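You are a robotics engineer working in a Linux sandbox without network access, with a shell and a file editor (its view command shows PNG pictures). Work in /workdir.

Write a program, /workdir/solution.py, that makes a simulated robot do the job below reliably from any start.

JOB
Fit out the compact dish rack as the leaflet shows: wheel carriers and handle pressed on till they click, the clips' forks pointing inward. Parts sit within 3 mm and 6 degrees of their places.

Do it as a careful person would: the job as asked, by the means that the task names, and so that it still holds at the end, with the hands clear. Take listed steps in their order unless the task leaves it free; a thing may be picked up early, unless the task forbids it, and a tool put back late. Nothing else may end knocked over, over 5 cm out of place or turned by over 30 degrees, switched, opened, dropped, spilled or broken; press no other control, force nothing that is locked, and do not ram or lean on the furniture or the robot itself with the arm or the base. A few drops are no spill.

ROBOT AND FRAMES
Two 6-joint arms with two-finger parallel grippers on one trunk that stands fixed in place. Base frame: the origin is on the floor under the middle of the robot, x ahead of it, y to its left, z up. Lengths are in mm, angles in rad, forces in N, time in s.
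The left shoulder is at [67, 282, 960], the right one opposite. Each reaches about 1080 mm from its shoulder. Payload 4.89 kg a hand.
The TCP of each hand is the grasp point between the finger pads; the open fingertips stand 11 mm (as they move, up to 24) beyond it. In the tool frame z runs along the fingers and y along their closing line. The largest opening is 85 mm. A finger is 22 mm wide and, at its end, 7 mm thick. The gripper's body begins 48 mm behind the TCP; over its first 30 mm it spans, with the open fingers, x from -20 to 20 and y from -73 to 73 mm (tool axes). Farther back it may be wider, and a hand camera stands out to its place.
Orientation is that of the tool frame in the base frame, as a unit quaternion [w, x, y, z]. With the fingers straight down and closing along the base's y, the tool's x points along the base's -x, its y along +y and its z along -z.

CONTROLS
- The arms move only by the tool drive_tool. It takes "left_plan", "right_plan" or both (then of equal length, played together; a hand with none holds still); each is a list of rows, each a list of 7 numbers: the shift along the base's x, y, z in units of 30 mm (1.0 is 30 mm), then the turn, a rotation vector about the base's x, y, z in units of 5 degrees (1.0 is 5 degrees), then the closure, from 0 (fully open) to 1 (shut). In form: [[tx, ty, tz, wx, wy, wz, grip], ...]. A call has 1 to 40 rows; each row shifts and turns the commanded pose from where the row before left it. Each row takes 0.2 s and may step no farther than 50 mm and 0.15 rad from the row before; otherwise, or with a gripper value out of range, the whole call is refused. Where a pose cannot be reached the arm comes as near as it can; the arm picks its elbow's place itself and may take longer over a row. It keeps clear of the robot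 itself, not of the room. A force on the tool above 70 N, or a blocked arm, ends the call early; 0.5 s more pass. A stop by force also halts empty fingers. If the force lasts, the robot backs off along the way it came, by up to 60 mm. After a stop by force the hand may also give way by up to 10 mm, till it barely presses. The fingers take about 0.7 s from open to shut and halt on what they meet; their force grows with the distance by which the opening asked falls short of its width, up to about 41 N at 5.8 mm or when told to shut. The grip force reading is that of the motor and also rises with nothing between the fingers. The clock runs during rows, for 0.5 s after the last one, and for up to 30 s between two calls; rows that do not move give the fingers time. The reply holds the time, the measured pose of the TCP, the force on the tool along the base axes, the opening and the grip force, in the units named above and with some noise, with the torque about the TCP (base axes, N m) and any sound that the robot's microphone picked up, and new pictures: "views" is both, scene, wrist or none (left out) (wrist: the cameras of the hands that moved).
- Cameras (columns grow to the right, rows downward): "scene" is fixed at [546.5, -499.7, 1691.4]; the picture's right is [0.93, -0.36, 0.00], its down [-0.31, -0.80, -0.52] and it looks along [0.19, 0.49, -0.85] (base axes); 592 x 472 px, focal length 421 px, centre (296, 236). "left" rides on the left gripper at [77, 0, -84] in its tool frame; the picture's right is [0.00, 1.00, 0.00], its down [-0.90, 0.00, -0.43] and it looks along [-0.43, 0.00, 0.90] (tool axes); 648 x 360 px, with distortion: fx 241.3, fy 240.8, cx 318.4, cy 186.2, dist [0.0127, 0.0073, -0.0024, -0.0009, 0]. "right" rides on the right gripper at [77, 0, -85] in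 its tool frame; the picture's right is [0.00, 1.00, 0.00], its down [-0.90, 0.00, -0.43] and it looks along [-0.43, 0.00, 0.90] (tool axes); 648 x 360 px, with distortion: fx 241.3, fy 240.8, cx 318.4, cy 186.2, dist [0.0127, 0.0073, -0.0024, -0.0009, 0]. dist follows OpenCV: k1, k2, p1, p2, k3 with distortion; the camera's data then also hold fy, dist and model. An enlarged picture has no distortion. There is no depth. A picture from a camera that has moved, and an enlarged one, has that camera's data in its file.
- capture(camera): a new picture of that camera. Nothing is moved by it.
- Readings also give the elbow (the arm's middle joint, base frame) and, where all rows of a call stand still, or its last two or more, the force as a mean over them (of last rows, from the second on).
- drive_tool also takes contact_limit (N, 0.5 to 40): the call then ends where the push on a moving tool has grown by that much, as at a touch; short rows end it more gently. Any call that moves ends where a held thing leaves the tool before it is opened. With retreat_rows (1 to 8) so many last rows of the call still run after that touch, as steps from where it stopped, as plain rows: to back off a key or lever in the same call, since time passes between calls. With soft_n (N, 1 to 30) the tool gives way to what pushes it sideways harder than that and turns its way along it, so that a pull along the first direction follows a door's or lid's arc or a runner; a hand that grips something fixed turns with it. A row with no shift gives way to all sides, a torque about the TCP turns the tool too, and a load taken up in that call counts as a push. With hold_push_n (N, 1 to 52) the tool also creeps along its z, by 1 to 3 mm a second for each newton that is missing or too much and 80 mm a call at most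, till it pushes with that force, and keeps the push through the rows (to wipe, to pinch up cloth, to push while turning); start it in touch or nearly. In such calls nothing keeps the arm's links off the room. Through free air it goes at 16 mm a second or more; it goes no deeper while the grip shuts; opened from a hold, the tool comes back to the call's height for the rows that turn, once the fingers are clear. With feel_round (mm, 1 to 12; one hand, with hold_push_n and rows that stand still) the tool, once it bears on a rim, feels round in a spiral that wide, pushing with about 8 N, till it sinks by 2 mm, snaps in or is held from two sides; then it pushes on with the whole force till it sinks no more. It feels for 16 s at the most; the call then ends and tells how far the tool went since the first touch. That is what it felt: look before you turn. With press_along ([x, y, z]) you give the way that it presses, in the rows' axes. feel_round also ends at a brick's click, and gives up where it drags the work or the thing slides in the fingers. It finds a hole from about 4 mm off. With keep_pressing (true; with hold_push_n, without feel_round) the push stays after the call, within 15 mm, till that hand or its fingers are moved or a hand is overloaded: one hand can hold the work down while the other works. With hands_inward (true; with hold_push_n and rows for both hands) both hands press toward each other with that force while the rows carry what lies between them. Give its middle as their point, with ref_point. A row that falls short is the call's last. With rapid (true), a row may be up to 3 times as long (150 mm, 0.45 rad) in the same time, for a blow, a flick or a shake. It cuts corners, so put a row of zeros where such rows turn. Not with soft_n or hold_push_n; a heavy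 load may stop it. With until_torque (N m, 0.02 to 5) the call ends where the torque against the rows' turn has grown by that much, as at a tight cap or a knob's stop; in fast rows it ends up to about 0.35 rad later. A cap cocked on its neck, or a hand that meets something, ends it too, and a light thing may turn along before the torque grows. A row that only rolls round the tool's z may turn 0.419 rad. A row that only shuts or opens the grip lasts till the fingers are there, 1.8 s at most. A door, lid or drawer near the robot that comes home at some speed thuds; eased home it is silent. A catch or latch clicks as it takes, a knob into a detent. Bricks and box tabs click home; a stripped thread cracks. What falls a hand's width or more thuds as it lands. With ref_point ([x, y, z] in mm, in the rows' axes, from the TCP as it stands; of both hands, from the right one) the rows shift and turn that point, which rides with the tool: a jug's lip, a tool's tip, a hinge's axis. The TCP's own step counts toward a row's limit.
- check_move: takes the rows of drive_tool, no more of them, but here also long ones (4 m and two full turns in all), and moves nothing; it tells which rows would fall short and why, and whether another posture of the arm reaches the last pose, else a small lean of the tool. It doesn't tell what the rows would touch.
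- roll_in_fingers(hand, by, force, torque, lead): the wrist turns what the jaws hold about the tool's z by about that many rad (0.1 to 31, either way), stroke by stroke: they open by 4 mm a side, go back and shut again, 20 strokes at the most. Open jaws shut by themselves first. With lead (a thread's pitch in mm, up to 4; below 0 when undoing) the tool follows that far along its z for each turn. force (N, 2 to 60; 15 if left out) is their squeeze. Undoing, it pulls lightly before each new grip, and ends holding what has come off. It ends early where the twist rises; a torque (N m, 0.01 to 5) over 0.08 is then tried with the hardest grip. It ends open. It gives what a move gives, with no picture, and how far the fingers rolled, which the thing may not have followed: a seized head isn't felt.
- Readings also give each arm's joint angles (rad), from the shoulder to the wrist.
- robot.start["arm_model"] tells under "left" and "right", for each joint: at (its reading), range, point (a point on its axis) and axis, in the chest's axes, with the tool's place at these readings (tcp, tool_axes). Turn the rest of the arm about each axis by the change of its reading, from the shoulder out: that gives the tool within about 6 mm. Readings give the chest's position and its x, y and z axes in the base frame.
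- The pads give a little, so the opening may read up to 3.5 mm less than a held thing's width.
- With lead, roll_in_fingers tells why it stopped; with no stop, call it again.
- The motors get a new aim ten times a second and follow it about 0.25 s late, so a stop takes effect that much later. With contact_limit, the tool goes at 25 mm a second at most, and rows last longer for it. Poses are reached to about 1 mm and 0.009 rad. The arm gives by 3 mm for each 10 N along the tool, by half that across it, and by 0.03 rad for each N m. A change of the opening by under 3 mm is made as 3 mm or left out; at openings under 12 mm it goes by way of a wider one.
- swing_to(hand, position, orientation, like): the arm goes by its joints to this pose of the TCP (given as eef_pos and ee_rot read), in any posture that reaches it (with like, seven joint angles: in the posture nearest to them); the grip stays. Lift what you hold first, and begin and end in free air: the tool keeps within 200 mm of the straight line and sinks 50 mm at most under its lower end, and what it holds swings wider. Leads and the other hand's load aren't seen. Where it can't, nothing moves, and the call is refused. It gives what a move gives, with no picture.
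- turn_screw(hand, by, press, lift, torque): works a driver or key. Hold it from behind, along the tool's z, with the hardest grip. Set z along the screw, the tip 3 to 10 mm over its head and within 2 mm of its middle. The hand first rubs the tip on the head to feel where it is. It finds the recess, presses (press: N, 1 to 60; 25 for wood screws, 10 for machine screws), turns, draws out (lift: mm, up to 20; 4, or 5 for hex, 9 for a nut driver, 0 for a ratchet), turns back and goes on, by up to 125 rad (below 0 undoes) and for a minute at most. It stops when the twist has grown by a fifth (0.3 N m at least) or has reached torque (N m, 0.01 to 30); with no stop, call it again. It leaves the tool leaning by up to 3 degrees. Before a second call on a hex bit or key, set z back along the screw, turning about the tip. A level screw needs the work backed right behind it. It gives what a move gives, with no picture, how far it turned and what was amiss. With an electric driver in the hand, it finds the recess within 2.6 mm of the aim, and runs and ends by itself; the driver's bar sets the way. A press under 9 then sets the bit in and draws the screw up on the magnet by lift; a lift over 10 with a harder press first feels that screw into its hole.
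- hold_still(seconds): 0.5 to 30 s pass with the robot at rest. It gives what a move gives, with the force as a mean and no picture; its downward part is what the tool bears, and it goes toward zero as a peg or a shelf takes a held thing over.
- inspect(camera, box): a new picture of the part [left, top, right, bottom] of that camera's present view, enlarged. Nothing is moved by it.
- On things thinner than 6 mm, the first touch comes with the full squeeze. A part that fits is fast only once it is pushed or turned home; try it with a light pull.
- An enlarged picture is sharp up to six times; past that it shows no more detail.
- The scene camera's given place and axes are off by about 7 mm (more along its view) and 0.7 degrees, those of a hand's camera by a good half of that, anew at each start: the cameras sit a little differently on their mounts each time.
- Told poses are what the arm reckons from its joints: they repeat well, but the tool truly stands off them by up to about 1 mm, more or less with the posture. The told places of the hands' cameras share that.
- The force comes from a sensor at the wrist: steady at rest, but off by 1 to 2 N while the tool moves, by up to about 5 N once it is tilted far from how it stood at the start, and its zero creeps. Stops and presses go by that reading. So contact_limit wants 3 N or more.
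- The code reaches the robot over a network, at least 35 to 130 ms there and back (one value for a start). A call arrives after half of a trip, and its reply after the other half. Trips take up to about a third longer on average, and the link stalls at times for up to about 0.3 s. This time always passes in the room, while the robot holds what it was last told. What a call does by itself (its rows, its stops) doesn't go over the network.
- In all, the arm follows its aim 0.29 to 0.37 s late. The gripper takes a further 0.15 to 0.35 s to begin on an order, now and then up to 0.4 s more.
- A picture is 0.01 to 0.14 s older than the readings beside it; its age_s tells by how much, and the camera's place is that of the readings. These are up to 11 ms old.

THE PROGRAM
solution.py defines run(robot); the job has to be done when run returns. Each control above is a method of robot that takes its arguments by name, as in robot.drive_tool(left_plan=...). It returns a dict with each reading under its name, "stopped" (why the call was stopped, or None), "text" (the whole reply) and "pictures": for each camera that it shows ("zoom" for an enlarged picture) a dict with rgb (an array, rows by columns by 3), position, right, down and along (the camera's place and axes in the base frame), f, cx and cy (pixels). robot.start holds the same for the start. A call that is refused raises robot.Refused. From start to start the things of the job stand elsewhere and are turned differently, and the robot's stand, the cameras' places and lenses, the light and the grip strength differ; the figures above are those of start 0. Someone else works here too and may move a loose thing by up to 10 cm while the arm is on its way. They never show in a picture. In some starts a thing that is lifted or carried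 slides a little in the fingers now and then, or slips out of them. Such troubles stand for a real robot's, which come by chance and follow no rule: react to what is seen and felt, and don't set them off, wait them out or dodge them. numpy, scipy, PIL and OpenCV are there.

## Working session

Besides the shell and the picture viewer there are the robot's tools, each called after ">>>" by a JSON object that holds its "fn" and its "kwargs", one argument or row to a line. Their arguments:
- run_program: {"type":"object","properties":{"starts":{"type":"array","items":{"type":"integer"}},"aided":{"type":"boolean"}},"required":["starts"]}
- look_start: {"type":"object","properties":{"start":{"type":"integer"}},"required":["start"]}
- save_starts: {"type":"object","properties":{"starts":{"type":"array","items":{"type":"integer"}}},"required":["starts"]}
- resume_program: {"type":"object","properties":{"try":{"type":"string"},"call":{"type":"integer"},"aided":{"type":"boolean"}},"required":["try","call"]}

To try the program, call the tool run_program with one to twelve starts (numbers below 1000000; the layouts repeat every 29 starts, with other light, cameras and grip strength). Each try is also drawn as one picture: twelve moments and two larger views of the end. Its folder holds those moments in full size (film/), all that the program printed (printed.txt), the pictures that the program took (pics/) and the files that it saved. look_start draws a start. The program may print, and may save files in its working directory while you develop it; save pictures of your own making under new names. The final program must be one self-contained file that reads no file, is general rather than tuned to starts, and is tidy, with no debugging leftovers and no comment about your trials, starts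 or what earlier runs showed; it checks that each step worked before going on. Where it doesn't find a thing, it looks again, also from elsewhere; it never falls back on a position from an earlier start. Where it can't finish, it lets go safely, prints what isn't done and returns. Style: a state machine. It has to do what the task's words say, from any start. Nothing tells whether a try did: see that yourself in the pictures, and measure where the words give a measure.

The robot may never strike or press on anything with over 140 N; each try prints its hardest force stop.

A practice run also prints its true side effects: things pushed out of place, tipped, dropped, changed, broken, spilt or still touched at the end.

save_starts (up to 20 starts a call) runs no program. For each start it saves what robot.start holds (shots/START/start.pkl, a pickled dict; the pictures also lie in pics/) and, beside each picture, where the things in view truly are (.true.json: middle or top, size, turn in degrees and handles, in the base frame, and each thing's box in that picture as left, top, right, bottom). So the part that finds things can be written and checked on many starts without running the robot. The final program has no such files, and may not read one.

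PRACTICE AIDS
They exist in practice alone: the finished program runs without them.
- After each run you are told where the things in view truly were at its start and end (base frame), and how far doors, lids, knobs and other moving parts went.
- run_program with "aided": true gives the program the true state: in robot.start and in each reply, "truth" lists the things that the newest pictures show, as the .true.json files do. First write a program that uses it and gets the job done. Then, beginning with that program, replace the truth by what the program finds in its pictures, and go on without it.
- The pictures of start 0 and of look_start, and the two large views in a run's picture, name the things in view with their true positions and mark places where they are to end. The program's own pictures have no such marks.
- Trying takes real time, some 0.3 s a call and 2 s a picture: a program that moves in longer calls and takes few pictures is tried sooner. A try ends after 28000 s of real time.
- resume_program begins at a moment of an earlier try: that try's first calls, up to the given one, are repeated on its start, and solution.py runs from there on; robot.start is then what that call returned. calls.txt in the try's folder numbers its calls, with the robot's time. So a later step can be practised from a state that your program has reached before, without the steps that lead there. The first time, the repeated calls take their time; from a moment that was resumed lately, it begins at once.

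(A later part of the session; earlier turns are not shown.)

```bash
cd /workdir && cat src/g_scene.py; cat devtail.py
```

```text
# ---------------------------------------------------------------- what stands on the table

LOOSE_SPREAD = (3, 3, 0.7, 0.003, 0.003, 0.07)
LEANING_SPREAD = (2, 2, 1.0, 0.025, 0.025, 0.03)
TUMBLED_SPREAD = (6, 6, 5, 0.15, 0.15, 0.15)
FITTED_SPREAD = (2, 2, 2, 0.02, 0.02, 0.02)
RACK_SPREAD = (4, 4, 1.5, 0.001, 0.001, 0.02)
MOVED_SPREAD = (8, 8, 4, 0.025, 0.025, 0.04)
NEAR_SPREAD = (1.5, 1.5, 1.0, 0.003, 0.003, 0.005)
HELD_SPREAD = (2.0, 0.5, 2.0, 0.012, 0.06, 0.02)
SLIPPED_SPREAD = (6.0, 0.5, 6.0, 0.015, 0.25, 0.02)
SIDEWAYS_SPREAD = (0.1, 0.6, 0.1, 0.012, 0.001, 0.02)
OFF_SEAT = 5.0


class Part:
    """A part and where it is. seat is the number of its seat once it is fitted; a propped part doesn't lie on the table."""

    def __init__(self, kind, pose, propped=False):
        self.kind, self.pose, self.propped, self.seat, self.stuck = kind, pose, propped, None, False

    @property
    def body(self):
        return Body(self.kind.solids, self.pose)

    def touches(self, body):
        return np.sum(depth_inside(body.solids, apply(inverse(body.pose) @ self.pose, self.kind.points)) > -1) > 10


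def right_way_up(kind, pose, views, scenery):
    """The pose, or the one turned over if this is the handle and its marks say so."""
    if kind is not HANDLE:
        return pose
    kept, turned = (mark_evidence(views, Body(kind.solids, T), HANDLE_MARKS, scenery) for T in (pose, pose @ TURNED_OVER))
    return pose @ TURNED_OVER if turned > kept + 0.2 else pose


def swung_to_tip(view, pose, corner):
    """A held divider's pose, swung between the pads till this lower corner lies where its narrow side is seen to end."""
    strip = view.project(apply(pose, corner + np.arange(55, -70, -0.5)[:, None] * Z))[0]
    light = light_of(view.colours(strip[None]))[0]
    change = np.abs(light[12:] - light[:-12])
    first = np.argmax(change > 0.2)
    tip = strip[first + 6 + change[first:first + 12].argmax()]
    swings = [twist(np.r_[0, 0, 0, angle * view.tool[:3, 1]], view.tool[:3, 3]) @ pose for angle in np.arange(-0.3, 0.3, 0.002)]
    return min(swings, key=lambda T: np.linalg.norm(view.project(apply(T, corner))[0] - tip)) if change[first] > 0.2 else pose


def fit_held(view, kind, pose, scenery):
    """Measures a part in the fingers.

    A divider that is seen edge-on shows little but its tip. The handle may slide far along its length and still look much the same.
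    """
    body, axes = Body(kind.solids, pose), {"axes": view.tool[:3, :3], "centre": view.tool[:3, 3]}
    eye = apply(inverse(pose), view.eye)
    if kind is DIVIDER and abs(eye[0]) < 10 and abs(eye[1]) > 40:
        pose = swung_to_tip(view, fit_pose([view], body, scenery, SIDEWAYS_SPREAD, 3, **axes)[0], 25.5 * np.sign(eye[1]) * Y)
        return fit_pose([view], Body(kind.solids, pose), scenery, HELD_SPREAD, **axes)
    pose, fit = fit_pose([view], body, scenery, HELD_SPREAD, 10, 5, **axes)
    if kind is HANDLE:
        slid = [fit_far_off([view], Body(kind.solids, body.pose @ frame(None, slide * Y)), scenery, SLIPPED_SPREAD, **axes)
                for slide in range(-60, 61, 20)]
        merits = [f.support * likeness([view], Body(kind.solids, T), scenery) * (f.count > 30) for T, f in [(pose, fit), *slid]]
        return slid[np.argmax(merits[1:])] if max(merits) > merits[0] + 0.13 else (pose, fit)
    if fit.support < 0.8:
        slipped, better = fit_far_off([view], body, scenery, SLIPPED_SPREAD, **axes)
        if better.support > 0.6 and better.lead_over(fit) > 0.2:
            return slipped, better
    return pose, fit


class Scene:
    def __init__(self):
        self.table = 740.0
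        self.rack = self.holder = None
        self.top, self.strangers = np.ones(CELLS, np.uint8), np.zeros((2, *CELLS), np.float32)
        self.parts, self.lost, self.reliefs = [], [], {}

    def fixtures(self):
        return [Body(solids, pose) for solids, pose in ((RACK, self.rack), (HOLDER, self.holder)) if pose is not None]

    def bodies(self, without=None, near=None):
        """Everything known, or only what lies near a point."""
        parts = [p for p in self.parts if p is not without and (near is None or np.linalg.norm(p.pose[:2, 3] - near[:2]) < 230)]
        return self.fixtures() + [p.body for p in parts]

    def loose(self, kind=None):
        return [p for p in self.parts if p.seat is None and kind in (None, p.kind)]

    def fitted(self, kind):
        return [p for p in self.parts if p.seat is not None and p.kind is kind]

    def host_of(self, kind):
        """The body that parts of this kind go onto, if it is in place."""
        if kind.host is None:
            return Body(RACK, self.rack)
        return next((p.body for p in self.fitted(kind.host)), None)

    def in_rack(self, part):
        return np.all(np.abs(apply(inverse(self.rack), middle_of(part.body))[:2]) < (135, 200))

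    def empty_seats(self, kind):
        return sorted(set(range(len(kind.seats))) - {p.seat for p in self.fitted(kind)})

    def missing(self, kind):
        return len(self.empty_seats(kind)) - len(self.loose(kind))

    def find_rack(self, survey):
        """Its rough pose. The posts and the handle's plate tell its ends apart."""
        for _, rough in survey.candidates(RACK, np.eye(4), 1, period=180):
            pose, fit = fit_pose(survey.views, Body(RACK, rough), [], RACK_SPREAD, 12)
            if fit.support > 0.35:
                return max((pose, pose @ HALF_TURN), key=lambda T: fit_pose(
                    survey.views, Body(RACK[-7:], T), [Body(RACK[:-7], T)], (1, 1, 1, 1e-3, 1e-3, 1e-3))[1].support)
        return None

    def align(self, views):
        """Shifts one hand's views so that they show the rack where it is known to be, unless the rack has moved."""
        fitted = [part for part in self.parts if part.seat is not None]
        rack, fit = fit_pose(views, Body(RACK, self.rack), [part.body for part in fitted], NEAR_SPREAD, 4)
        log("  aligned", rack[:3, 3] - self.rack[:3, 3], round(fit.support, 2))  #DEV
        if fit.support < 0.45:
            moved, better = fit_far_off(views, Body(RACK, self.rack), [], MOVED_SPREAD)
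            if better.lead_over(fit) > 0.1:
                for part in fitted:
                    part.pose = moved @ inverse(self.rack) @ part.pose
                self.rack = rack = moved
        for view in views:
            view.tool = self.rack @ inverse(rack) @ view.tool

    def find_holder(self, survey):
        """The block that the dividers stand in, as long as one of them is left there."""
        found = [(0.5, self.holder)]
        for slot, period in zip(HOLDER_SLOTS, (360, 180)):
            stocked = HOLDER + [Solid(apply(slot, s.corners), s.tint, s.radius) for s in DIVIDER.solids]
            for _, rough in survey.candidates(stocked, np.eye(4), 7, period, "white"):
                if not Part(DIVIDER, rough).touches(Body(RACK, self.rack)):
                    pose, fit = fit_pose(survey.views, Body(stocked, rough), [Body(RACK, self.rack)], LOOSE_SPREAD, 9)
                    found.append((fit.support, pose))
        return max(found, key=lambda f: f[0])[1]

    def fit_tumbled(self, views, kind, rough, scenery):
        """The pose and fit of a part that may lie any way, and whether it is propped up rather than level on the table."""
        pose, fit = fit_far_off(views, Body(kind.solids, rough), scenery, TUMBLED_SPREAD)
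        level, level_fit = fit_pose(views, Body(kind.solids, kind.settled(pose, self.table)), scenery, LOOSE_SPREAD, 4)
        return (pose, fit, True) if fit.lead_over(level_fit) > 0.1 else (level, level_fit, False)

    def locate(self, views, part, scenery):
        """Measures a loose part. One that doesn't fit as it is thought to lie may be leaning on something."""
        spread = LEANING_SPREAD if part.propped else LOOSE_SPREAD
        pose, fit = fit_pose(views, part.body, scenery, spread, 10, 5 if len(views) == 1 else 1)
        if fit.support < 0.8:
            other, better, propped = self.fit_tumbled(views, part.kind, part.pose, scenery)
            if better.support > 0.6 and better.lead_over(fit) > 0.15:
                pose, fit, part.propped = other, better, propped
        part.pose = right_way_up(part.kind, pose, views, scenery)
        return fit

    def sightings(self, survey, propped):
        """Everything that may be a part that lies on the table or is propped up in one of these poses, with a score."""
        fixed = self.bodies()
        for part in propped:
            part.pose, fit = fit_pose(survey.views, part.body, fixed, LEANING_SPREAD, 6)
            yield fit.support * likeness(survey.views, part.body, fixed), part
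        for kind in LEAFLET_ORDER:
            count = len(self.empty_seats(kind))
            for rank, rest in enumerate(kind.looks if count else ()):
                period = 360 // len(kind.twins) if abs(rest[2, 2]) > 0.9 else 360
                for merit, rough in survey.candidates(kind.solids, rest, count + 3, period):
                    pose, fit = fit_pose(survey.views, Body(kind.solids, rough), fixed, LOOSE_SPREAD, 9)
                    score = 0.93 ** rank * np.sqrt(merit) * fit.support * likeness(survey.views, Body(kind.solids, pose), fixed)
                    yield score, Part(kind, pose)

    def odd_sightings(self, views, kind):
        """Everything that may be a lost part of this kind that fell onto other things, with a score."""
        known, host, last = self.bodies(), self.host_of(kind), [p.pose for p in self.lost if p.kind is kind]
        survey = Survey(views, self.table, [Body([s for s in b.solids if s.tint != "wood"], b.pose) for b in known])
        ground = cv2.dilate(self.heights(known), disc(4))
        roughs = [host.pose @ kind.seats[seat] for seat in self.empty_seats(kind) if host]
        for pose in last:
            points = apply(pose, kind.points)
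            roughs.append(shifted(pose, (self.table + ground[cells_of(points)] - points[:, 2]).max() * Z))
        away = np.min([np.linalg.norm(PLACES - pose[:2, 3], axis=-1) for pose in last], axis=0)
        unfurnished = (depth_within(~opened(self.strangers[1] > 0, 45)) > 12) & (survey.top > 0)
        for reach in (110, 300):
            roughs += survey.fillings(kind, ground, unfurnished & (away < reach), 8)
        for rough in roughs:
            pose, fit, propped = self.fit_tumbled(views, kind, rough, known)
            log("  odd", kind.name, middle_of(Body(kind.solids, pose)).round(), round(fit.support, 2), round(likeness(views, Body(kind.solids, pose), known), 2))  #DEV
            yield 0.8 * fit.support * likeness(views, Body(kind.solids, pose), known), Part(kind, pose, propped)

    def admit(self, sightings, least):
        """Takes the best sightings for parts, as long as they are wanted and their place is free."""
        for score, part in sorted(sightings, key=lambda sighting: -sighting[0]):
            rivals = [p.body for p in self.parts if p.kind is part.kind] if part.propped else self.bodies()
            if score > least and self.missing(part.kind) and not any(map(part.touches, rivals)):
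                part.score = score  #DEV
                self.parts.append(part)

    def check_fitted(self, views):
        """Counts a fitted part as loose again if it isn't seen on its seat."""
        fitted = [p for p in self.parts if p.seat is not None]
        for part in fitted:
            scenery = self.fixtures() + [p.body for p in fitted if p is not part]
            pose, fit = fit_pose(views, part.body, scenery, FITTED_SPREAD, 6)
            if fit.support < 0.65:
                other, better = fit_far_off(views, part.body, scenery, TUMBLED_SPREAD)
                pose, fit = (other, better) if better.lead_over(fit) > 0.15 else (pose, fit)
            log("  fitted", part.kind.name, part.seat, round(part.kind.offset(pose, part.pose), 1), round(fit.support, 2), fit.count)  #DEV
            if fit.support < 0.3 or part.kind.offset(pose, part.pose) > (part.kind.engage if part.kind.clicks else OFF_SEAT):
                part.pose, part.propped, part.seat, part.stuck = pose, True, None, False

    def take_stock(self, survey):
        """Replaces the loose parts and the unknown obstacles by what the survey shows."""
        self.check_fitted(survey.views)
        before = self.loose()
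        propped = [Part(p.kind, p.pose, propped=True) for p in before if p.propped]
        self.parts = [p for p in self.parts if p.seat is not None]
        self.holder = self.find_holder(survey)
        if self.holder is not None:
            propped += [Part(DIVIDER, self.holder @ slot, propped=True) for slot in HOLDER_SLOTS]
        sightings = list(self.sightings(survey, propped))
        self.admit(sightings, 0.45)
        self.lost = [p for p in self.lost + before if self.missing(p.kind) and not any(p.touches(q.body) for q in self.loose(p.kind))]
        self.admit(sightings + [s for kind in {p.kind for p in self.lost} for s in self.odd_sightings(survey.views, kind)], 0.3)
        for part in self.loose():
            self.locate(survey.views, part, self.bodies(part, near=part.pose[:3, 3]))
        self.top, self.strangers = survey.top, np.array(survey.strangers(self.bodies()))

    def relief(self, body):
        """The cells that a body covers, and its heights above the table there."""
        key = id(body.solids), body.pose.tobytes()
        if key not in self.reliefs:
            rows, columns = cells_of(apply(body.pose, corners_of(body.solids)))
            window = np.s_[rows.min():rows.max() + 1, columns.min():columns.max() + 1]
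            above = np.insert(PLACES[window], 2, self.table + 500, axis=-1)
            drop = first_hit(body, above.reshape(-1, 3), -Z)[0].reshape(above.shape[:2])
            self.reliefs[key] = window, np.maximum(500 - drop, 0)
        return self.reliefs[key]

    def heights(self, bodies):
        heights = np.zeros(CELLS, np.float32)
        for window, relief in map(self.relief, bodies):
            heights[window] = np.maximum(heights[window], relief)
        return heights


class Obstacles:
    """Height maps of all but one part. Whatever is above them can also go straight up."""

    def __init__(self, scene, without=None):
        self.table = scene.table
        heights, possible = np.maximum(scene.strangers[0], scene.heights(scene.bodies(without))), scene.strangers[1]
        self.tight, self.roomy, self.ample = (self.grown(heights, margin) for margin in (2.0, 9.0, 20.0))
        self.doubtful = self.grown(possible, 6.0)
        self.wide = self.table + cv2.dilate(heights, np.ones((41, 41), np.uint8))
        self.room = np.minimum(depth_within(heights == 0), depth_within(scene.top > 0))

    def grown(self, heights, margin):
        heights = cv2.dilate(heights, disc(margin))
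        return self.table + heights + margin * (heights > 0)

    def placed(self, arm, joints, points):
        """Cells and heights of points in the tool frame, and whether the links behind the hand are clear."""
        poses, (bend, end, inner, outer) = arm.links(joints)
        points = apply_each(poses.astype(np.float32), points.astype(np.float32))
        links = np.stack([outer, inner, (inner + end) / 2, end, 1.3 * end - 0.3 * inner, 0.8 * end + 0.2 * bend], axis=1)
        return cells_of(points), points[..., 2], (links[..., 2] - 62 > self.wide[cells_of(links)]).all(axis=1)

    def cost(self, arm, joints, points):
        """How close the arm and these points come to things; infinite where they touch."""
        cells, height, clear = self.placed(arm, joints, points)
        close = (height < self.roomy[cells]).sum(axis=1)
        cost = 1.5 * ramp(close, -10, 40) * (close > 0) + 3.0 * (height < self.doubtful[cells]).any(axis=1)
        return np.where(clear & (height > self.tight[cells]).all(axis=1), cost, np.inf)

    def passable(self, arm, joints, points):
        """Whether there is room enough to move through these postures at speed."""
        cells, height, clear = self.placed(arm, joints, points)
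        return clear.all() and (height > np.maximum(self.ample[cells], self.table + 20)).all()


import pickle, time, traceback
from PIL import Image
np.set_printoptions(precision=2, suppress=True, linewidth=200, legacy='1.25')
LOG = None; SHOWN = []; CALLS = [0]; JOB = [None]
def log(*a):
    global LOG
    if LOG is None: LOG = open('log.txt', 'w')
    print('[%d]' % CALLS[0], *a, file=LOG, flush=True)
    if a[0] == '==' and a[1] in ('choose', 'survey') and JOB[0]: dump(JOB[0])
def dump(j):
    sc = j.scene
    if sc.rack is None: return
    d = dict(rack=sc.rack, table=sc.table, holder=sc.holder, top=sc.top, strangers=np.array(sc.strangers, np.float16), parts=[(LEAFLET_ORDER.index(p.kind), p.pose, p.propped, p.seat) for p in sc.parts],
             mounts=[a.mount for a in j.arms], told=[a.told_mount for a in j.arms], opening=[a.opening for a in j.arms])
    import gzip
    pickle.dump(d, gzip.open('state%03d.gz' % CALLS[0], 'wb', 1))
def log_move(m):
    k = m.part.kind; d = lambda P: 'r%d(%d,%d)' % (k.rest_of(P), P[0, 3], P[1, 3])
    log('MOVE', k.name, m.arm.side, d(m.part.pose), '>', d(m.goal) if m.seat is None else 'S%d' % m.seat, 'w%d' % m.grasp.width,
        'tilt %d/%d' % (round(tilt_of(m.part.pose @ m.grasp.tool)), round(tilt_of(m.goal @ m.grasp.tool))), 'cost %.1f' % m.cost)
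def log_stock(sc):
    log('stock', {k.name: sc.missing(k) for k in LEAFLET_ORDER if sc.missing(k)}, ' '.join('%s.r%d%s(%d,%d)%.2f' % (p.kind.name[:4], p.kind.rest_of(p.pose), '^' * p.propped, *p.pose[:2, 3], p.score) for p in sc.loose()))
def log_arm(a, tag, T):
    r = a.reply
    log('   ', tag, 'off', a.pose[:3, 3] - T[:3, 3], '%.1fdeg' % gap(a.pose, T)[1], 'F', a.force, 'M', np.array(r[a.side + '_moment']), 'w', a.width, 'contact' if 'as was asked' in str(r['stopped']) else (r['stopped'] or '')[:140], r.get('heard', ''))
def show(view, body, pose, fit, scenery):
    name = {id(k.solids): k.name for k in LEAFLET_ORDER}.get(id(body.solids), 'rack')
    log('    look#%d' % len(SHOWN), name, 'shift', middle_of(Body(body.solids, pose)) - middle_of(body), 'rot', np.degrees(rotation_between(body.pose, pose)), 'support %.2f n %d' % (fit.support, fit.count))
    im = (255 * (np.clip(view.rgb - 5, 0, 255) / 255) ** (1 / 1.4)).astype(np.uint8)
    p = outline(view, Body(body.solids, pose), [view.fingers, *scenery])[0]
    for q in view.project(p)[0]: cv2.circle(im, tuple(int(v) for v in np.round(q)), 1, (255, 0, 0), -1)
    Image.fromarray(im).save('look%03d.jpg' % len(SHOWN), quality=85)
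    SHOWN.append(1)
    pickle.dump((view.pic, view.tool, view.mount, view.width, name, body.pose, pose, [({id(k.solids): k.name for k in LEAFLET_ORDER}.get(id(b.solids), 'rack' if b.solids is RACK else 'holder'), b.pose) for b in scenery]), open('look%03d.pkl' % (len(SHOWN) - 1), 'wb'))
_init = View.__init__
def _vinit(self, picture, told_mount, mount, width):
    _init(self, picture, told_mount, mount, width); self.pic, self.width = dict(picture), width
View.__init__ = _vinit
_S = Survey.__init__
def _sinit(self, views, table, left_out=()):
    _S(self, views, table, left_out)
    if not left_out: pickle.dump([(v.pic, v.tool, v.mount, v.width) for v in views], open('survey%03d.pkl' % CALLS[0], 'wb'))
Survey.__init__ = _sinit
class Rec:
    def __init__(s, robot): s._r = robot; s.start = robot.start; s.Refused = robot.Refused
    def __getattr__(s, n):
        f = getattr(s._r, n)
        def g(**kw):
            CALLS[0] += 1
            r = f(**kw)
            if r.get('heard') or 'force on the tool' in str(r.get('stopped')) and 'as was asked' not in str(r.get('stopped')): log('    HEARD', r.get('heard'), str(r.get('stopped'))[:150])
            if r.get('time', 0) > LIMIT: raise SystemError('dev time limit')
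            if 'truth' in r: TRUTH[CALLS[0]] = r['truth']
            return r
        return g
RESUME = None; LIMIT = 2600; TRUTH = {}
def trouble(j, m):
    log('TROUBLE', m)
    r = j.arms[0].robot.capture(camera='scene')
    Image.fromarray(np.array(r['pictures']['scene']['rgb'])[..., :3]).save('trouble%03d.jpg' % CALLS[0], quality=90)
def run(robot):
    t0 = time.time()
    j = JOB[0] = Job(Rec(robot)) if RESUME is None else RESUME(Rec(robot))
    try: j.run()
    finally: pickle.dump(TRUTH, open('truth.pkl', 'wb')); log('real time', round(time.time() - t0), 'cpu', round(time.process_time()), 'robot time', j.arms[0].reply['time'], j.arms[1].reply['time'])
```

```bash
cd /workdir && cat src/h_plan.py
```

```text
# ---------------------------------------------------------------- planning

HOVER, GAP, REGRASP_COST = 60.0, 14.0, 3.0

# One pick and place. goal is the part's pose after it; seat is None if that is on the table.
Move = namedtuple("Move", "cost part arm grasp goal seat")


def tilt_of(tools):
    return np.degrees(np.arccos(np.clip(-tools[..., 2, 2], -1, 1)))


def hand_costs(arm, obstacles, tools, points, rise=HOVER):
    """What speaks against having the hand at these poses and rising from them; infinite where it can't."""
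    joints, within = arm.joints_for(tools)
    above, also = arm.joints_for(shifted(tools, rise * Z))
    rows, costs = np.flatnonzero(within & also), np.full(len(tools), np.inf)
    strain = ramp(np.minimum(joints[rows, 2], above[rows, 2]), 0.55, 0.15) + ramp(np.abs(joints[rows, 5]), 2.8, 3.0)
    snags = sum(np.abs((tools[rows] - snag)[:, :3] / (0.15, 0.15, 0.15, 8)).max(axis=(1, 2)) < 1 for snag in arm.snags)
    costs[rows] = (tilt_of(tools[rows]) / 40) ** 2 + 2 * strain + 3 * snags + obstacles.cost(arm, joints[rows], points)
    return costs


class Planner:
    """Finds the next move for one kind of part. A hold is one arm with one grasp."""

    def __init__(self, scene, kind, holds):
        self.scene, self.kind, self.holds = scene, kind, holds

    def costs(self, obstacles, poses, rests, rise=HOVER):
        """For each pose of the part and each hold, the cost of having the hand there."""
        costs = np.full((len(poses), len(self.holds)), np.inf)
        for column, (arm, grasp) in enumerate(self.holds):
            rows = np.flatnonzero(np.take(grasp.fits, rests))
            if len(rows):
                points = hand_points(grasp.width, grasp.opening)
                costs[rows, column] = grasp.cost / 2 + hand_costs(arm, obstacles, poses[rows] @ grasp.tool, points, rise)
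        return costs

    def at_part(self, obstacles, part):
        return self.costs(obstacles, part.pose[None], [self.kind.rest_of(part.pose)])[0]

    def at_seats(self, obstacles):
        """The empty seats, the poses that the part may have on them, and their costs."""
        host = self.scene.host_of(self.kind).pose
        seats, poses = zip(*[(seat, host @ self.kind.seats[seat] @ twin)
                             for seat in self.scene.empty_seats(self.kind) for twin in self.kind.twins])
        lean = np.array([tilt_of(poses[0] @ grasp.tool) for _, grasp in self.holds])
        costs = self.costs(obstacles, np.array(poses), [0] * len(poses), self.kind.engage + GAP)
        return seats, poses, costs + np.where(lean < self.kind.lean, 2 * (lean / self.kind.lean) ** 2, np.inf)

    def on_table(self, obstacles):
        """Poses for setting the part down, at the roomiest place of each patch of table near the rack, and their costs."""
        room = obstacles.room * np.all(np.abs(PLACES - self.scene.rack[:2, 3]) < (220, 480), axis=-1)
        patches = np.arange(CELLS[0])[:, None] // 25 * CELLS[1] + np.arange(CELLS[1]) // 25
        places = [PLACES[cell] for cell in ndimage.maximum_position(room, patches, np.unique(patches[room > 20]))]
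        poses, rests, cramped = [], [], []
        for index, rest in self.kind.steady_rests():
            centred = shifted(rest, middle_of(Body(self.kind.solids, rest)) * (-1, -1, 0))
            turned = np.array([frame(turn(Z, yaw), self.scene.table * Z) @ centred for yaw in range(0, 360, 15)])
            for place in places:
                placed = shifted(turned, np.r_[place, 0])
                least = obstacles.room[cells_of(apply_each(placed, self.kind.points))].min(axis=1)
                poses += list(placed[least > 11])
                rests += [index] * np.sum(least > 11)
                cramped += list(ramp(least[least > 11], 35, 10))
        poses = np.reshape(poses, (-1, 4, 4))
        return poses, self.costs(obstacles, poses, np.array(rests, int)) + 0.5 * np.reshape(cramped, (-1, 1))

    def by_table(self, obstacles):
        """For each hold: what is left to pay if the part is set down and taken anew, and where to set it down."""
        poses, costs = self.on_table(obstacles)
        if not len(poses):
            return np.full(len(self.holds), np.inf), [None] * len(self.holds)
        left = to_seat = self.at_seats(obstacles)[2].min(axis=0)
        for _ in range(4):
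            onward = costs + REGRASP_COST + (costs + left).min(axis=1, keepdims=True)
            left = np.minimum(to_seat, onward.min(axis=0))
        return onward.min(axis=0), poses[onward.argmin(axis=0)]

    def best_move(self, parts):
        """The first move of the cheapest way to get one of these parts onto a seat, or None."""
        moves, picks = [], []
        for part in parts:
            obstacles = Obstacles(self.scene, part)
            picks.append(self.at_part(obstacles, part))
            seats, poses, costs = self.at_seats(obstacles)
            row, column = np.unravel_index((costs + picks[-1]).argmin(), costs.shape)
            moves.append(Move(costs[row, column] + picks[-1][column], part, *self.holds[column], poses[row], seats[row]))
        if min(move.cost for move in moves) > REGRASP_COST + 2.5 and np.isfinite(picks).any():
            left, goals = self.by_table(Obstacles(self.scene, parts[0] if len(parts) == 1 else None))
            for part, pick in zip(parts, picks):
                column = (pick + left).argmin()
                moves.append(Move(pick[column] + left[column], part, *self.holds[column], goals[column], None))
        best = min(moves, key=lambda move: move.cost)
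        return best if np.isfinite(best.cost) else None


def next_move(scene, arms, parts):
    """Plans with the usual grasps, and also with the best spare ones if those hardly get at any of the parts."""
    kind = parts[0].kind
    holds = list(itertools.product(arms, kind.grasps))
    picks = [Planner(scene, kind, holds).at_part(Obstacles(scene, part), part).min() for part in parts]
    move = Planner(scene, kind, holds).best_move(parts) if min(picks) < 5 else None
    if move is None:
        for part in parts:
            spare = list(itertools.product(arms, kind.spare_grasps(kind.rest_of(part.pose))))
            costs = Planner(scene, kind, spare).at_part(Obstacles(scene, part), part)
            holds += [spare[k] for k in costs.argsort()[:8] if np.isfinite(costs[k])]
        move = Planner(scene, kind, holds).best_move(parts)
    return move


def way_out(scene, arms, move):
    """The move that sets a held part down where it is best taken anew, or else back where it was."""
    kind = move.part.kind
    holds = [*itertools.product(arms, kind.grasps), (move.arm, move.grasp)]
    left, goals = Planner(scene, kind, holds).by_table(Obstacles(scene, move.part))
    return move._replace(goal=goals[-1] if np.isfinite(left[-1]) else move.part.pose, seat=None)


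def fingertips_on(spot, R):
    """The tool pose, so turned, in which the shut fingertips bear on a spot from above."""
    points = hand_points(0, 0) @ R.T
    return frame(R, spot - points[points[:, 2] < points[:, 2].min() + 0.5].mean(axis=0))


def fingertip_holds(scene, arm, part):
    """The best few poses in which the shut fingertips bear on a low, level face of the part, and their costs."""
    window, relief = scene.relief(part.body)
    level = (relief > 0) & (relief < 25) & (cv2.erode(relief, disc(2), borderValue=0) > cv2.dilate(relief, disc(6)) - 0.5)
    if not level.any():
        return []
    spots = spread_out(np.dstack([PLACES[window], scene.table + relief])[level], 12)
    points, (x, y, _) = hand_points(0, 0), spots[0] - arm.base
    tools = []
    for side, tilt, roll in itertools.product((-25, 0, 25), range(0, 41, 5), range(0, 360, 15)):
        R = turn(Z, np.degrees(np.arctan2(y, x)) + side) @ turn(Y, -tilt) @ turn(Z, roll) @ DOWN
        bearing = fingertips_on(0, R)
        tools += [shifted(bearing, spot) for spot in spots]
    tools = np.array(tools)
    offset = np.linalg.norm(apply_each(tools, [fingertip(0) * Z])[:, 0] - middle_of(part.body), axis=1)
    costs = hand_costs(arm, Obstacles(scene), shifted(tools, 4 * Z), points) + offset / 25
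    return [(tools[k], costs[k]) for k in costs.argsort()[:30] if np.isfinite(costs[k])]


def next_drag(scene, arms, part):
    """A move that slides a part under the shut fingertips to where it is easier to grasp, or None."""
    kind, obstacles = part.kind, Obstacles(scene, part)
    shifts = np.array([[turn(Z, way) @ X * length for length in range(10, 171, 10)] for way in range(0, 360, 15)])
    points, centre = apply(part.pose, kind.points), middle_of(part.body)
    room = obstacles.room[cells_of(points + shifts[:, :, None])].min(axis=-1)
    free = np.minimum.accumulate(room, axis=1) >= np.clip(obstacles.room[cells_of(points)].min() - 2, 1, 8)
    if not free.any():
        return None
    planner, ends = Planner(scene, kind, list(itertools.product(arms, kind.grasps))), np.full(free.shape, np.inf)
    ends[free] = 0.01 * np.min([np.linalg.norm(centre + shifts[free] - arm.base, axis=1) for arm in arms], axis=0)
    for yaw in (-0.35, 0, 0.35):
        poses = np.array([twist(np.r_[shift, yaw * Z], centre) @ part.pose for shift in shifts[free]])
        ends[free] += planner.costs(obstacles, poses, [kind.rest_of(part.pose)] * len(poses)).min(axis=1).clip(0, 8) / 3
    ends[:, :2] = np.inf
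    moves = []
    for arm in arms:
        for tool, cost in fingertip_holds(scene, arm, part):
            along = np.full(free.shape, np.inf)
            along[free] = hand_costs(arm, obstacles, np.array([shifted(tool, s) for s in shifts[free]]), hand_points(0, 0))
            costs = (cost + np.maximum.accumulate(along, axis=1)) / 2 + ends
            best = np.unravel_index(costs.argmin(), costs.shape)
            grasp = Grasp(inverse(part.pose) @ tool, 0, 0, 0, ())
            moves.append(Move(costs[best], part, arm, grasp, shifted(part.pose, shifts[best]), None))
    return min((move for move in moves if np.isfinite(move.cost)), key=lambda move: move.cost, default=None)


def climb(arm, pose, points, level):
    """Poses that lead up till all the points are above the level, drawing back where the arm is too short."""
    poses, rise = [pose], level - apply(pose, points)[:, 2].min()
    for step in np.diff(np.linspace(0, rise, int(np.ceil(max(rise, 0) / 25)) + 1)):
        poses.append(arm.drawn_back(shifted(poses[-1], step * Z)))
    return poses


def route(arm, obstacles, goal, points):
    """Poses that lead up, across and down to the goal, with a short halt at each corner."""
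    for level in obstacles.table + np.array([105, 145, 190, 240, 300, 360]):
        up, down = (climb(arm, pose, points, level) for pose in (arm.pose, goal))
        start, end = arm.joints_for([up[-1], down[-1]])[0]
        across = np.linspace(start, end, int(np.abs((end - start) / (0.04, 0.06, 0.07, 0.1, 0.1, 0.12)).max()) + 2)
        slanting = [pose for leg in (up, down) for pose in leg if np.any(pose[:2, 3] != leg[0][:2, 3])]
        if obstacles.passable(arm, across, points) and not (
                slanting and np.isinf(obstacles.cost(arm, arm.joints_for(slanting)[0], points)).any()):
            return up[1:] + list(arm.links(across)[0]) + down[::-1]
    raise Mishap("the %s arm finds no free way" % arm.side)
```

>>> {"fn": "run_program", "kwargs": {
  "starts": [7,47,39,29,34,35]
}}

```text
start 7: the program ran to its end; ended at 1046 s after 496 calls; force stops 0; side effects: none; picture: runs/020_start7/film.png
truly, at the start (base frame, mm): tine row middle [700.0, 321.0, 772.0], turned -1.0 degrees; tine row middle [746.0, 303.0, 772.0], turned -3.0 degrees; tine row middle [965.0, 122.0, 772.0], turned -1.0 degrees; tine row middle [864.0, 312.0, 772.0], turned 168.0 degrees; tine row middle [993.0, 312.0, 772.0], turned 41.0 degrees; narrow cutlery basket middle [883.0, -400.0, 777.0], turned 97.0 degrees; basket divider middle [873.0, -234.0, 791.0], turned -1.0 degrees; basket divider middle [872.0, -274.0, 791.0], turned -1.0 degrees; basket divider middle [872.0, -311.0, 791.0], turned -1.0 degrees; stem glass clip middle [649.0, -310.0, 749.0], turned -24.0 degrees; stem glass clip middle [677.0, -410.0, 749.0], turned 135.0 degrees; wheel carrier middle [959.0, -185.0, 750.0], turned -169.0 degrees; wheel carrier middle [609.0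, -179.0, 750.0], turned -178.0 degrees; wheel carrier middle [737.0, -300.0, 763.0], turned -17.0 degrees; wheel carrier middle [799.0, -263.0, 763.0], turned 2.0 degrees; rack handle middle [644.0, 313.0, 749.0], turned -76.0 degrees
truly, at the end (base frame, mm): tine row middle [776.0, -3.0, 800.0], turned 90.0 degrees; tine row middle [775.0, -43.0, 800.0], turned 90.0 degrees; tine row middle [776.0, 116.0, 800.0], turned 90.0 degrees; tine row middle [775.0, 36.0, 800.0], turned 90.0 degrees; tine row middle [776.0, 76.0, 800.0], turned 90.0 degrees; narrow cutlery basket middle [776.0, -116.0, 805.0], turned 90.0 degrees; basket divider middle [823.0, -115.0, 818.0], turned -89.0 degrees; basket divider middle [776.0, -116.0, 818.0], turned -90.0 degrees; basket divider middle [729.0, -116.0, 818.0], turned -89.0 degrees; stem glass clip middle [874.0, 96.0, 853.0], turned -90.0 degrees; stem glass clip middle [874.0, 16.0, 853.0], turned -90.0 degrees; wheel carrier middle [840.0, 175.0, 779.0], turned -90.0 degrees; wheel carrier middle [839.0, -187.0, 779.0], turned -90.0 degrees; wheel carrier middle [711.0, -187.0, 779.0], turned -91.0 degrees; wheel carrier middle [712.0, 175.0, 779.0], turned 90.0 degrees; rack handle middle [658.0, -5.0, 856.0], turned 89.0 degrees
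The rack is fitted out.

start 47: the program ran to its end; ended at 1388 s after 616 calls; force stops 0; side effects: none; picture: runs/020_start47/film.png
truly, at the start (base frame, mm): tine row middle [688.0, 291.0, 772.0], turned 6.0 degrees; tine row middle [758.0, 255.0, 772.0], turned 1.0 degrees; tine row middle [805.0, 266.0, 772.0], turned -3.0 degrees; tine row middle [865.0, 256.0, 772.0], turned 3.0 degrees; tine row middle [984.0, 313.0, 772.0], turned -53.0 degrees; narrow cutlery basket middle [805.0, -467.0, 777.0], turned -89.0 degrees; basket divider middle [903.0, -291.0, 791.0], turned -14.0 degrees; basket divider middle [893.0, -329.0, 791.0], turned -14.0 degrees; basket divider middle [884.0, -365.0, 791.0], turned -14.0 degrees; stem glass clip middle [983.0, -204.0, 749.0], turned 108.0 degrees; stem glass clip middle [668.0, -447.0, 749.0], turned -178.0 degrees; wheel carrier middle [613.0, -72.0, 750.0], turned 173.0 degrees; wheel carrier middle [653.0, -316.0, 750.0], turned -147.0 degrees; wheel carrier middle [773.0, -348.0, 750.0], turned -62.0 degrees; wheel carrier middle [967.0, -48.0, 750.0], turned -42.0 degrees; rack handle middle [632.0, 273.0, 754.0], turned -98.0 degrees
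truly, at the end (base frame, mm): tine row middle [775.0, -54.0, 800.0], turned 90.0 degrees; tine row middle [776.0, -94.0, 800.0], turned 90.0 degrees; tine row middle [776.0, -14.0, 800.0], turned 90.0 degrees; tine row middle [776.0, 26.0, 800.0], turned 90.0 degrees; tine row middle [775.0, 66.0, 800.0], turned -90.0 degrees; narrow cutlery basket middle [777.0, -165.0, 805.0], turned -90.0 degrees; basket divider middle [824.0, -165.0, 818.0], turned -90.0 degrees; basket divider middle [720.0, -166.0, 818.0], turned 89.0 degrees; basket divider middle [777.0, -165.0, 818.0], turned -90.0 degrees; stem glass clip middle [874.0, 47.0, 853.0], turned -90.0 degrees; stem glass clip middle [874.0, -34.0, 853.0], turned -89.0 degrees; wheel carrier middle [712.0, -236.0, 779.0], turned -90.0 degrees; wheel carrier middle [712.0, 126.0, 779.0], turned -89.0 degrees; wheel carrier middle [840.0, 126.0, 779.0], turned -90.0 degrees; wheel carrier middle [840.0, -236.0, 780.0], turned -90.0 degrees; rack handle middle [658.0, -55.0, 856.0], turned 90.0 degrees
Trouble: the divider doesn't seem to sit right
The rack is fitted out.

start 39: the program ran to its end; ended at 992 s after 475 calls; force stops 0; side effects: none; picture: runs/020_start39/film.png
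truly, at the start (base frame, mm): tine row middle [704.0, 308.0, 772.0], turned 2.0 degrees; tine row middle [761.0, 307.0, 772.0], turned -3.0 degrees; tine row middle [862.0, 315.0, 772.0], turned 4.0 degrees; tine row middle [1039.0, 366.0, 772.0], turned -11.0 degrees; tine row middle [945.0, 212.0, 772.0], turned -1.0 degrees; narrow cutlery basket middle [898.0, -425.0, 777.0], turned -95.0 degrees; basket divider middle [878.0, -241.0, 791.0], turned -2.0 degrees; basket divider middle [877.0, -281.0, 791.0], turned -2.0 degrees; basket divider middle [876.0, -318.0, 791.0], turned -2.0 degrees; stem glass clip middle [727.0, -361.0, 749.0], turned -65.0 degrees; stem glass clip middle [645.0, -415.0, 749.0], turned -32.0 degrees; wheel carrier middle [618.0, -168.0, 763.0], turned 7.0 degrees; wheel carrier middle [636.0, -289.0, 763.0], turned -16.0 degrees; wheel carrier middle [791.0, -315.0, 763.0], turned -5.0 degrees; wheel carrier middle [988.0, -241.0, 750.0], turned 178.0 degrees; rack handle middle [638.0, 336.0, 754.0], turned -95.0 degrees
truly, at the end (base frame, mm): tine row middle [775.0, -4.0, 800.0], turned 89.0 degrees; tine row middle [775.0, -44.0, 800.0], turned 90.0 degrees; tine row middle [775.0, 36.0, 800.0], turned 89.0 degrees; tine row middle [776.0, 116.0, 800.0], turned 90.0 degrees; tine row middle [776.0, 76.0, 800.0], turned 90.0 degrees; narrow cutlery basket middle [776.0, -117.0, 805.0], turned -90.0 degrees; basket divider middle [823.0, -117.0, 818.0], turned -90.0 degrees; basket divider middle [776.0, -117.0, 818.0], turned -90.0 degrees; basket divider middle [729.0, -116.0, 818.0], turned -91.0 degrees; stem glass clip middle [874.0, 95.0, 853.0], turned -90.0 degrees; stem glass clip middle [873.0, 15.0, 853.0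], turned -90.0 degrees; wheel carrier middle [838.0, -187.0, 779.0], turned 90.0 degrees; wheel carrier middle [710.0, -187.0, 779.0], turned -90.0 degrees; wheel carrier middle [712.0, 175.0, 779.0], turned -90.0 degrees; wheel carrier middle [840.0, 175.0, 779.0], turned -90.0 degrees; rack handle middle [657.0, -5.0, 856.0], turned -90.0 degrees
Trouble: the handle has slid too far in the fingers
The rack is fitted out.

start 29: the program ran to its end; ended at 1074 s after 485 calls; force stops 1, the hardest at 70 N; side effects: none; picture: runs/020_start29/film.png
truly, at the start (base frame, mm): tine row middle [704.0, 398.0, 772.0], turned -4.0 degrees; tine row middle [782.0, 368.0, 772.0], turned 165.0 degrees; tine row middle [1006.0, 211.0, 772.0], turned -3.0 degrees; tine row middle [882.0, 378.0, 772.0], turned 7.0 degrees; tine row middle [955.0, 326.0, 772.0], turned 179.0 degrees; narrow cutlery basket middle [921.0, -364.0, 777.0], turned 109.0 degrees; basket divider middle [885.0, -192.0, 791.0], turned 0.0 degrees; basket divider middle [885.0, -232.0, 791.0], turned 0.0 degrees; basket divider middle [885.0, -269.0, 791.0], turned 0.0 degrees; stem glass clip middle [609.0, -54.0, 749.0], turned 150.0 degrees; stem glass clip middle [1074.0, -176.0, 749.0], turned -117.0 degrees; wheel carrier middle [657.0, -219.0, 750.0], turned -121.0 degrees; wheel carrier middle [690.0, -354.0, 750.0], turned 78.0 degrees; wheel carrier middle [966.0, -50.0, 750.0], turned -2.0 degrees; wheel carrier middle [748.0, -226.0, 763.0], turned -8.0 degrees; rack handle middle [649.0, 342.0, 754.0], turned -101.0 degrees
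truly, at the end (base frame, mm): tine row middle [775.0, 6.0, 800.0], turned 90.0 degrees; tine row middle [775.0, 46.0, 800.0], turned 90.0 degrees; tine row middle [775.0, 166.0, 800.0], turned -90.0 degrees; tine row middle [775.0, 86.0, 800.0], turned 90.0 degrees; tine row middle [775.0, 126.0, 800.0], turned -90.0 degrees; narrow cutlery basket middle [776.0, -65.0, 805.0], turned 90.0 degrees; basket divider middle [776.0, -65.0, 818.0], turned -89.0 degrees; basket divider middle [823.0, -65.0, 818.0], turned -89.0 degrees; basket divider middle [729.0, -65.0, 818.0], turned -89.0 degrees; stem glass clip middle [873.0, 146.0, 853.0], turned -90.0 degrees; stem glass clip middle [873.0, 66.0, 853.0], turned -90.0 degrees; wheel carrier middle [839.0, 226.0, 780.0], turned -90.0 degrees; wheel carrier middle [711.0, 225.0, 779.0], turned -90.0 degrees; wheel carrier middle [839.0, -136.0, 779.0], turned -90.0 degrees; wheel carrier middle [711.0, -137.0, 779.0], turned -89.0 degrees; rack handle middle [657.0, 44.0, 856.0], turned 90.0 degrees
The rack is fitted out.

start 34: the program ran to its end; ended at 1429 s after 629 calls; force stops 0; side effects: none; picture: runs/020_start34/film.png
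truly, at the start (base frame, mm): tine row middle [700.0, 433.0, 772.0], turned -2.0 degrees; tine row middle [761.0, 393.0, 772.0], turned -2.0 degrees; tine row middle [835.0, 415.0, 772.0], turned -4.0 degrees; tine row middle [951.0, 275.0, 772.0], turned -169.0 degrees; tine row middle [1069.0, 439.0, 772.0], turned -118.0 degrees; narrow cutlery basket middle [880.0, -326.0, 777.0], turned -87.0 degrees; basket divider middle [934.0, -139.0, 791.0], turned -4.0 degrees; basket divider middle [931.0, -179.0, 791.0], turned -4.0 degrees; basket divider middle [928.0, -216.0, 791.0], turned -4.0 degrees; stem glass clip middle [635.0, -178.0, 749.0], turned -1.0 degrees; stem glass clip middle [713.0, -327.0, 749.0], turned -107.0 degrees; wheel carrier middle [696.0, -217.0, 763.0], turned -15.0 degrees; wheel carrier middle [965.0, -16.0, 750.0], turned 47.0 degrees; wheel carrier middle [758.0, -179.0, 763.0], turned -9.0 degrees; wheel carrier middle [845.0, -188.0, 763.0], turned -28.0 degrees; rack handle middle [645.0, 362.0, 749.0], turned -92.0 degrees
truly, at the end (base frame, mm): tine row middle [774.0, 56.0, 800.0], turned 90.0 degrees; tine row middle [774.0, 96.0, 800.0], turned 90.0 degrees; tine row middle [774.0, 136.0, 800.0], turned -90.0 degrees; tine row middle [774.0, 176.0, 800.0], turned -90.0 degrees; tine row middle [774.0, 216.0, 800.0], turned -90.0 degrees; narrow cutlery basket middle [774.0, -15.0, 805.0], turned -90.0 degrees; basket divider middle [821.0, -15.0, 818.0], turned 90.0 degrees; basket divider middle [774.0, -15.0, 818.0], turned 89.0 degrees; basket divider middle [727.0, -16.0, 818.0], turned 90.0 degrees; stem glass clip middle [872.0, 196.0, 853.0], turned -91.0 degrees; stem glass clip middle [872.0, 116.0, 853.0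], turned -90.0 degrees; wheel carrier middle [838.0, 275.0, 779.0], turned -90.0 degrees; wheel carrier middle [710.0, 275.0, 779.0], turned -90.0 degrees; wheel carrier middle [710.0, -87.0, 779.0], turned -90.0 degrees; wheel carrier middle [838.0, -87.0, 779.0], turned -89.0 degrees; rack handle middle [656.0, 94.0, 856.0], turned -90.0 degrees
The rack is fitted out.

start 35: the program ran to its end; ended at 955 s after 447 calls; force stops 0; side effects: none; picture: runs/020_start35/film.png
truly, at the start (base frame, mm): tine row middle [709.0, 360.0, 772.0], turned 0.0 degrees; tine row middle [753.0, 353.0, 772.0], turned -1.0 degrees; tine row middle [801.0, 385.0, 772.0], turned -1.0 degrees; tine row middle [986.0, 332.0, 772.0], turned 4.0 degrees; tine row middle [873.0, 371.0, 772.0], turned 4.0 degrees; narrow cutlery basket middle [904.0, -373.0, 777.0], turned -104.0 degrees; basket divider middle [877.0, -192.0, 791.0], turned -3.0 degrees; basket divider middle [875.0, -232.0, 791.0], turned -3.0 degrees; basket divider middle [873.0, -269.0, 791.0], turned -3.0 degrees; stem glass clip middle [795.0, -252.0, 749.0], turned 170.0 degrees; stem glass clip middle [614.0, -386.0, 749.0], turned -28.0 degrees; wheel carrier middle [638.0, -288.0, 750.0], turned 136.0 degrees; wheel carrier middle [714.0, -245.0, 763.0], turned -5.0 degrees; wheel carrier middle [754.0, -217.0, 763.0], turned 0.0 degrees; wheel carrier middle [991.0, -122.0, 750.0], turned -24.0 degrees; rack handle middle [639.0, 325.0, 749.0], turned -83.0 degrees
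truly, at the end (base frame, mm): tine row middle [775.0, 6.0, 800.0], turned 90.0 degrees; tine row middle [775.0, 86.0, 800.0], turned 90.0 degrees; tine row middle [775.0, 127.0, 800.0], turned 90.0 degrees; tine row middle [775.0, 166.0, 800.0], turned 90.0 degrees; tine row middle [775.0, 46.0, 800.0], turned 90.0 degrees; narrow cutlery basket middle [774.0, -66.0, 805.0], turned -90.0 degrees; basket divider middle [821.0, -66.0, 818.0], turned -90.0 degrees; basket divider middle [774.0, -66.0, 818.0], turned -90.0 degrees; basket divider middle [727.0, -65.0, 818.0], turned -90.0 degrees; stem glass clip middle [873.0, 66.0, 853.0], turned -90.0 degrees; stem glass clip middle [873.0, 147.0, 853.0], turned -90.0 degrees; wheel carrier middle [839.0, 226.0, 779.0], turned -90.0 degrees; wheel carrier middle [839.0, -136.0, 779.0], turned -90.0 degrees; wheel carrier middle [711.0, -136.0, 780.0], turned 90.0 degrees; wheel carrier middle [711.0, 226.0, 779.0], turned -90.0 degrees; rack handle middle [657.0, 45.0, 856.0], turned 90.0 degrees
The rack is fitted out.
```

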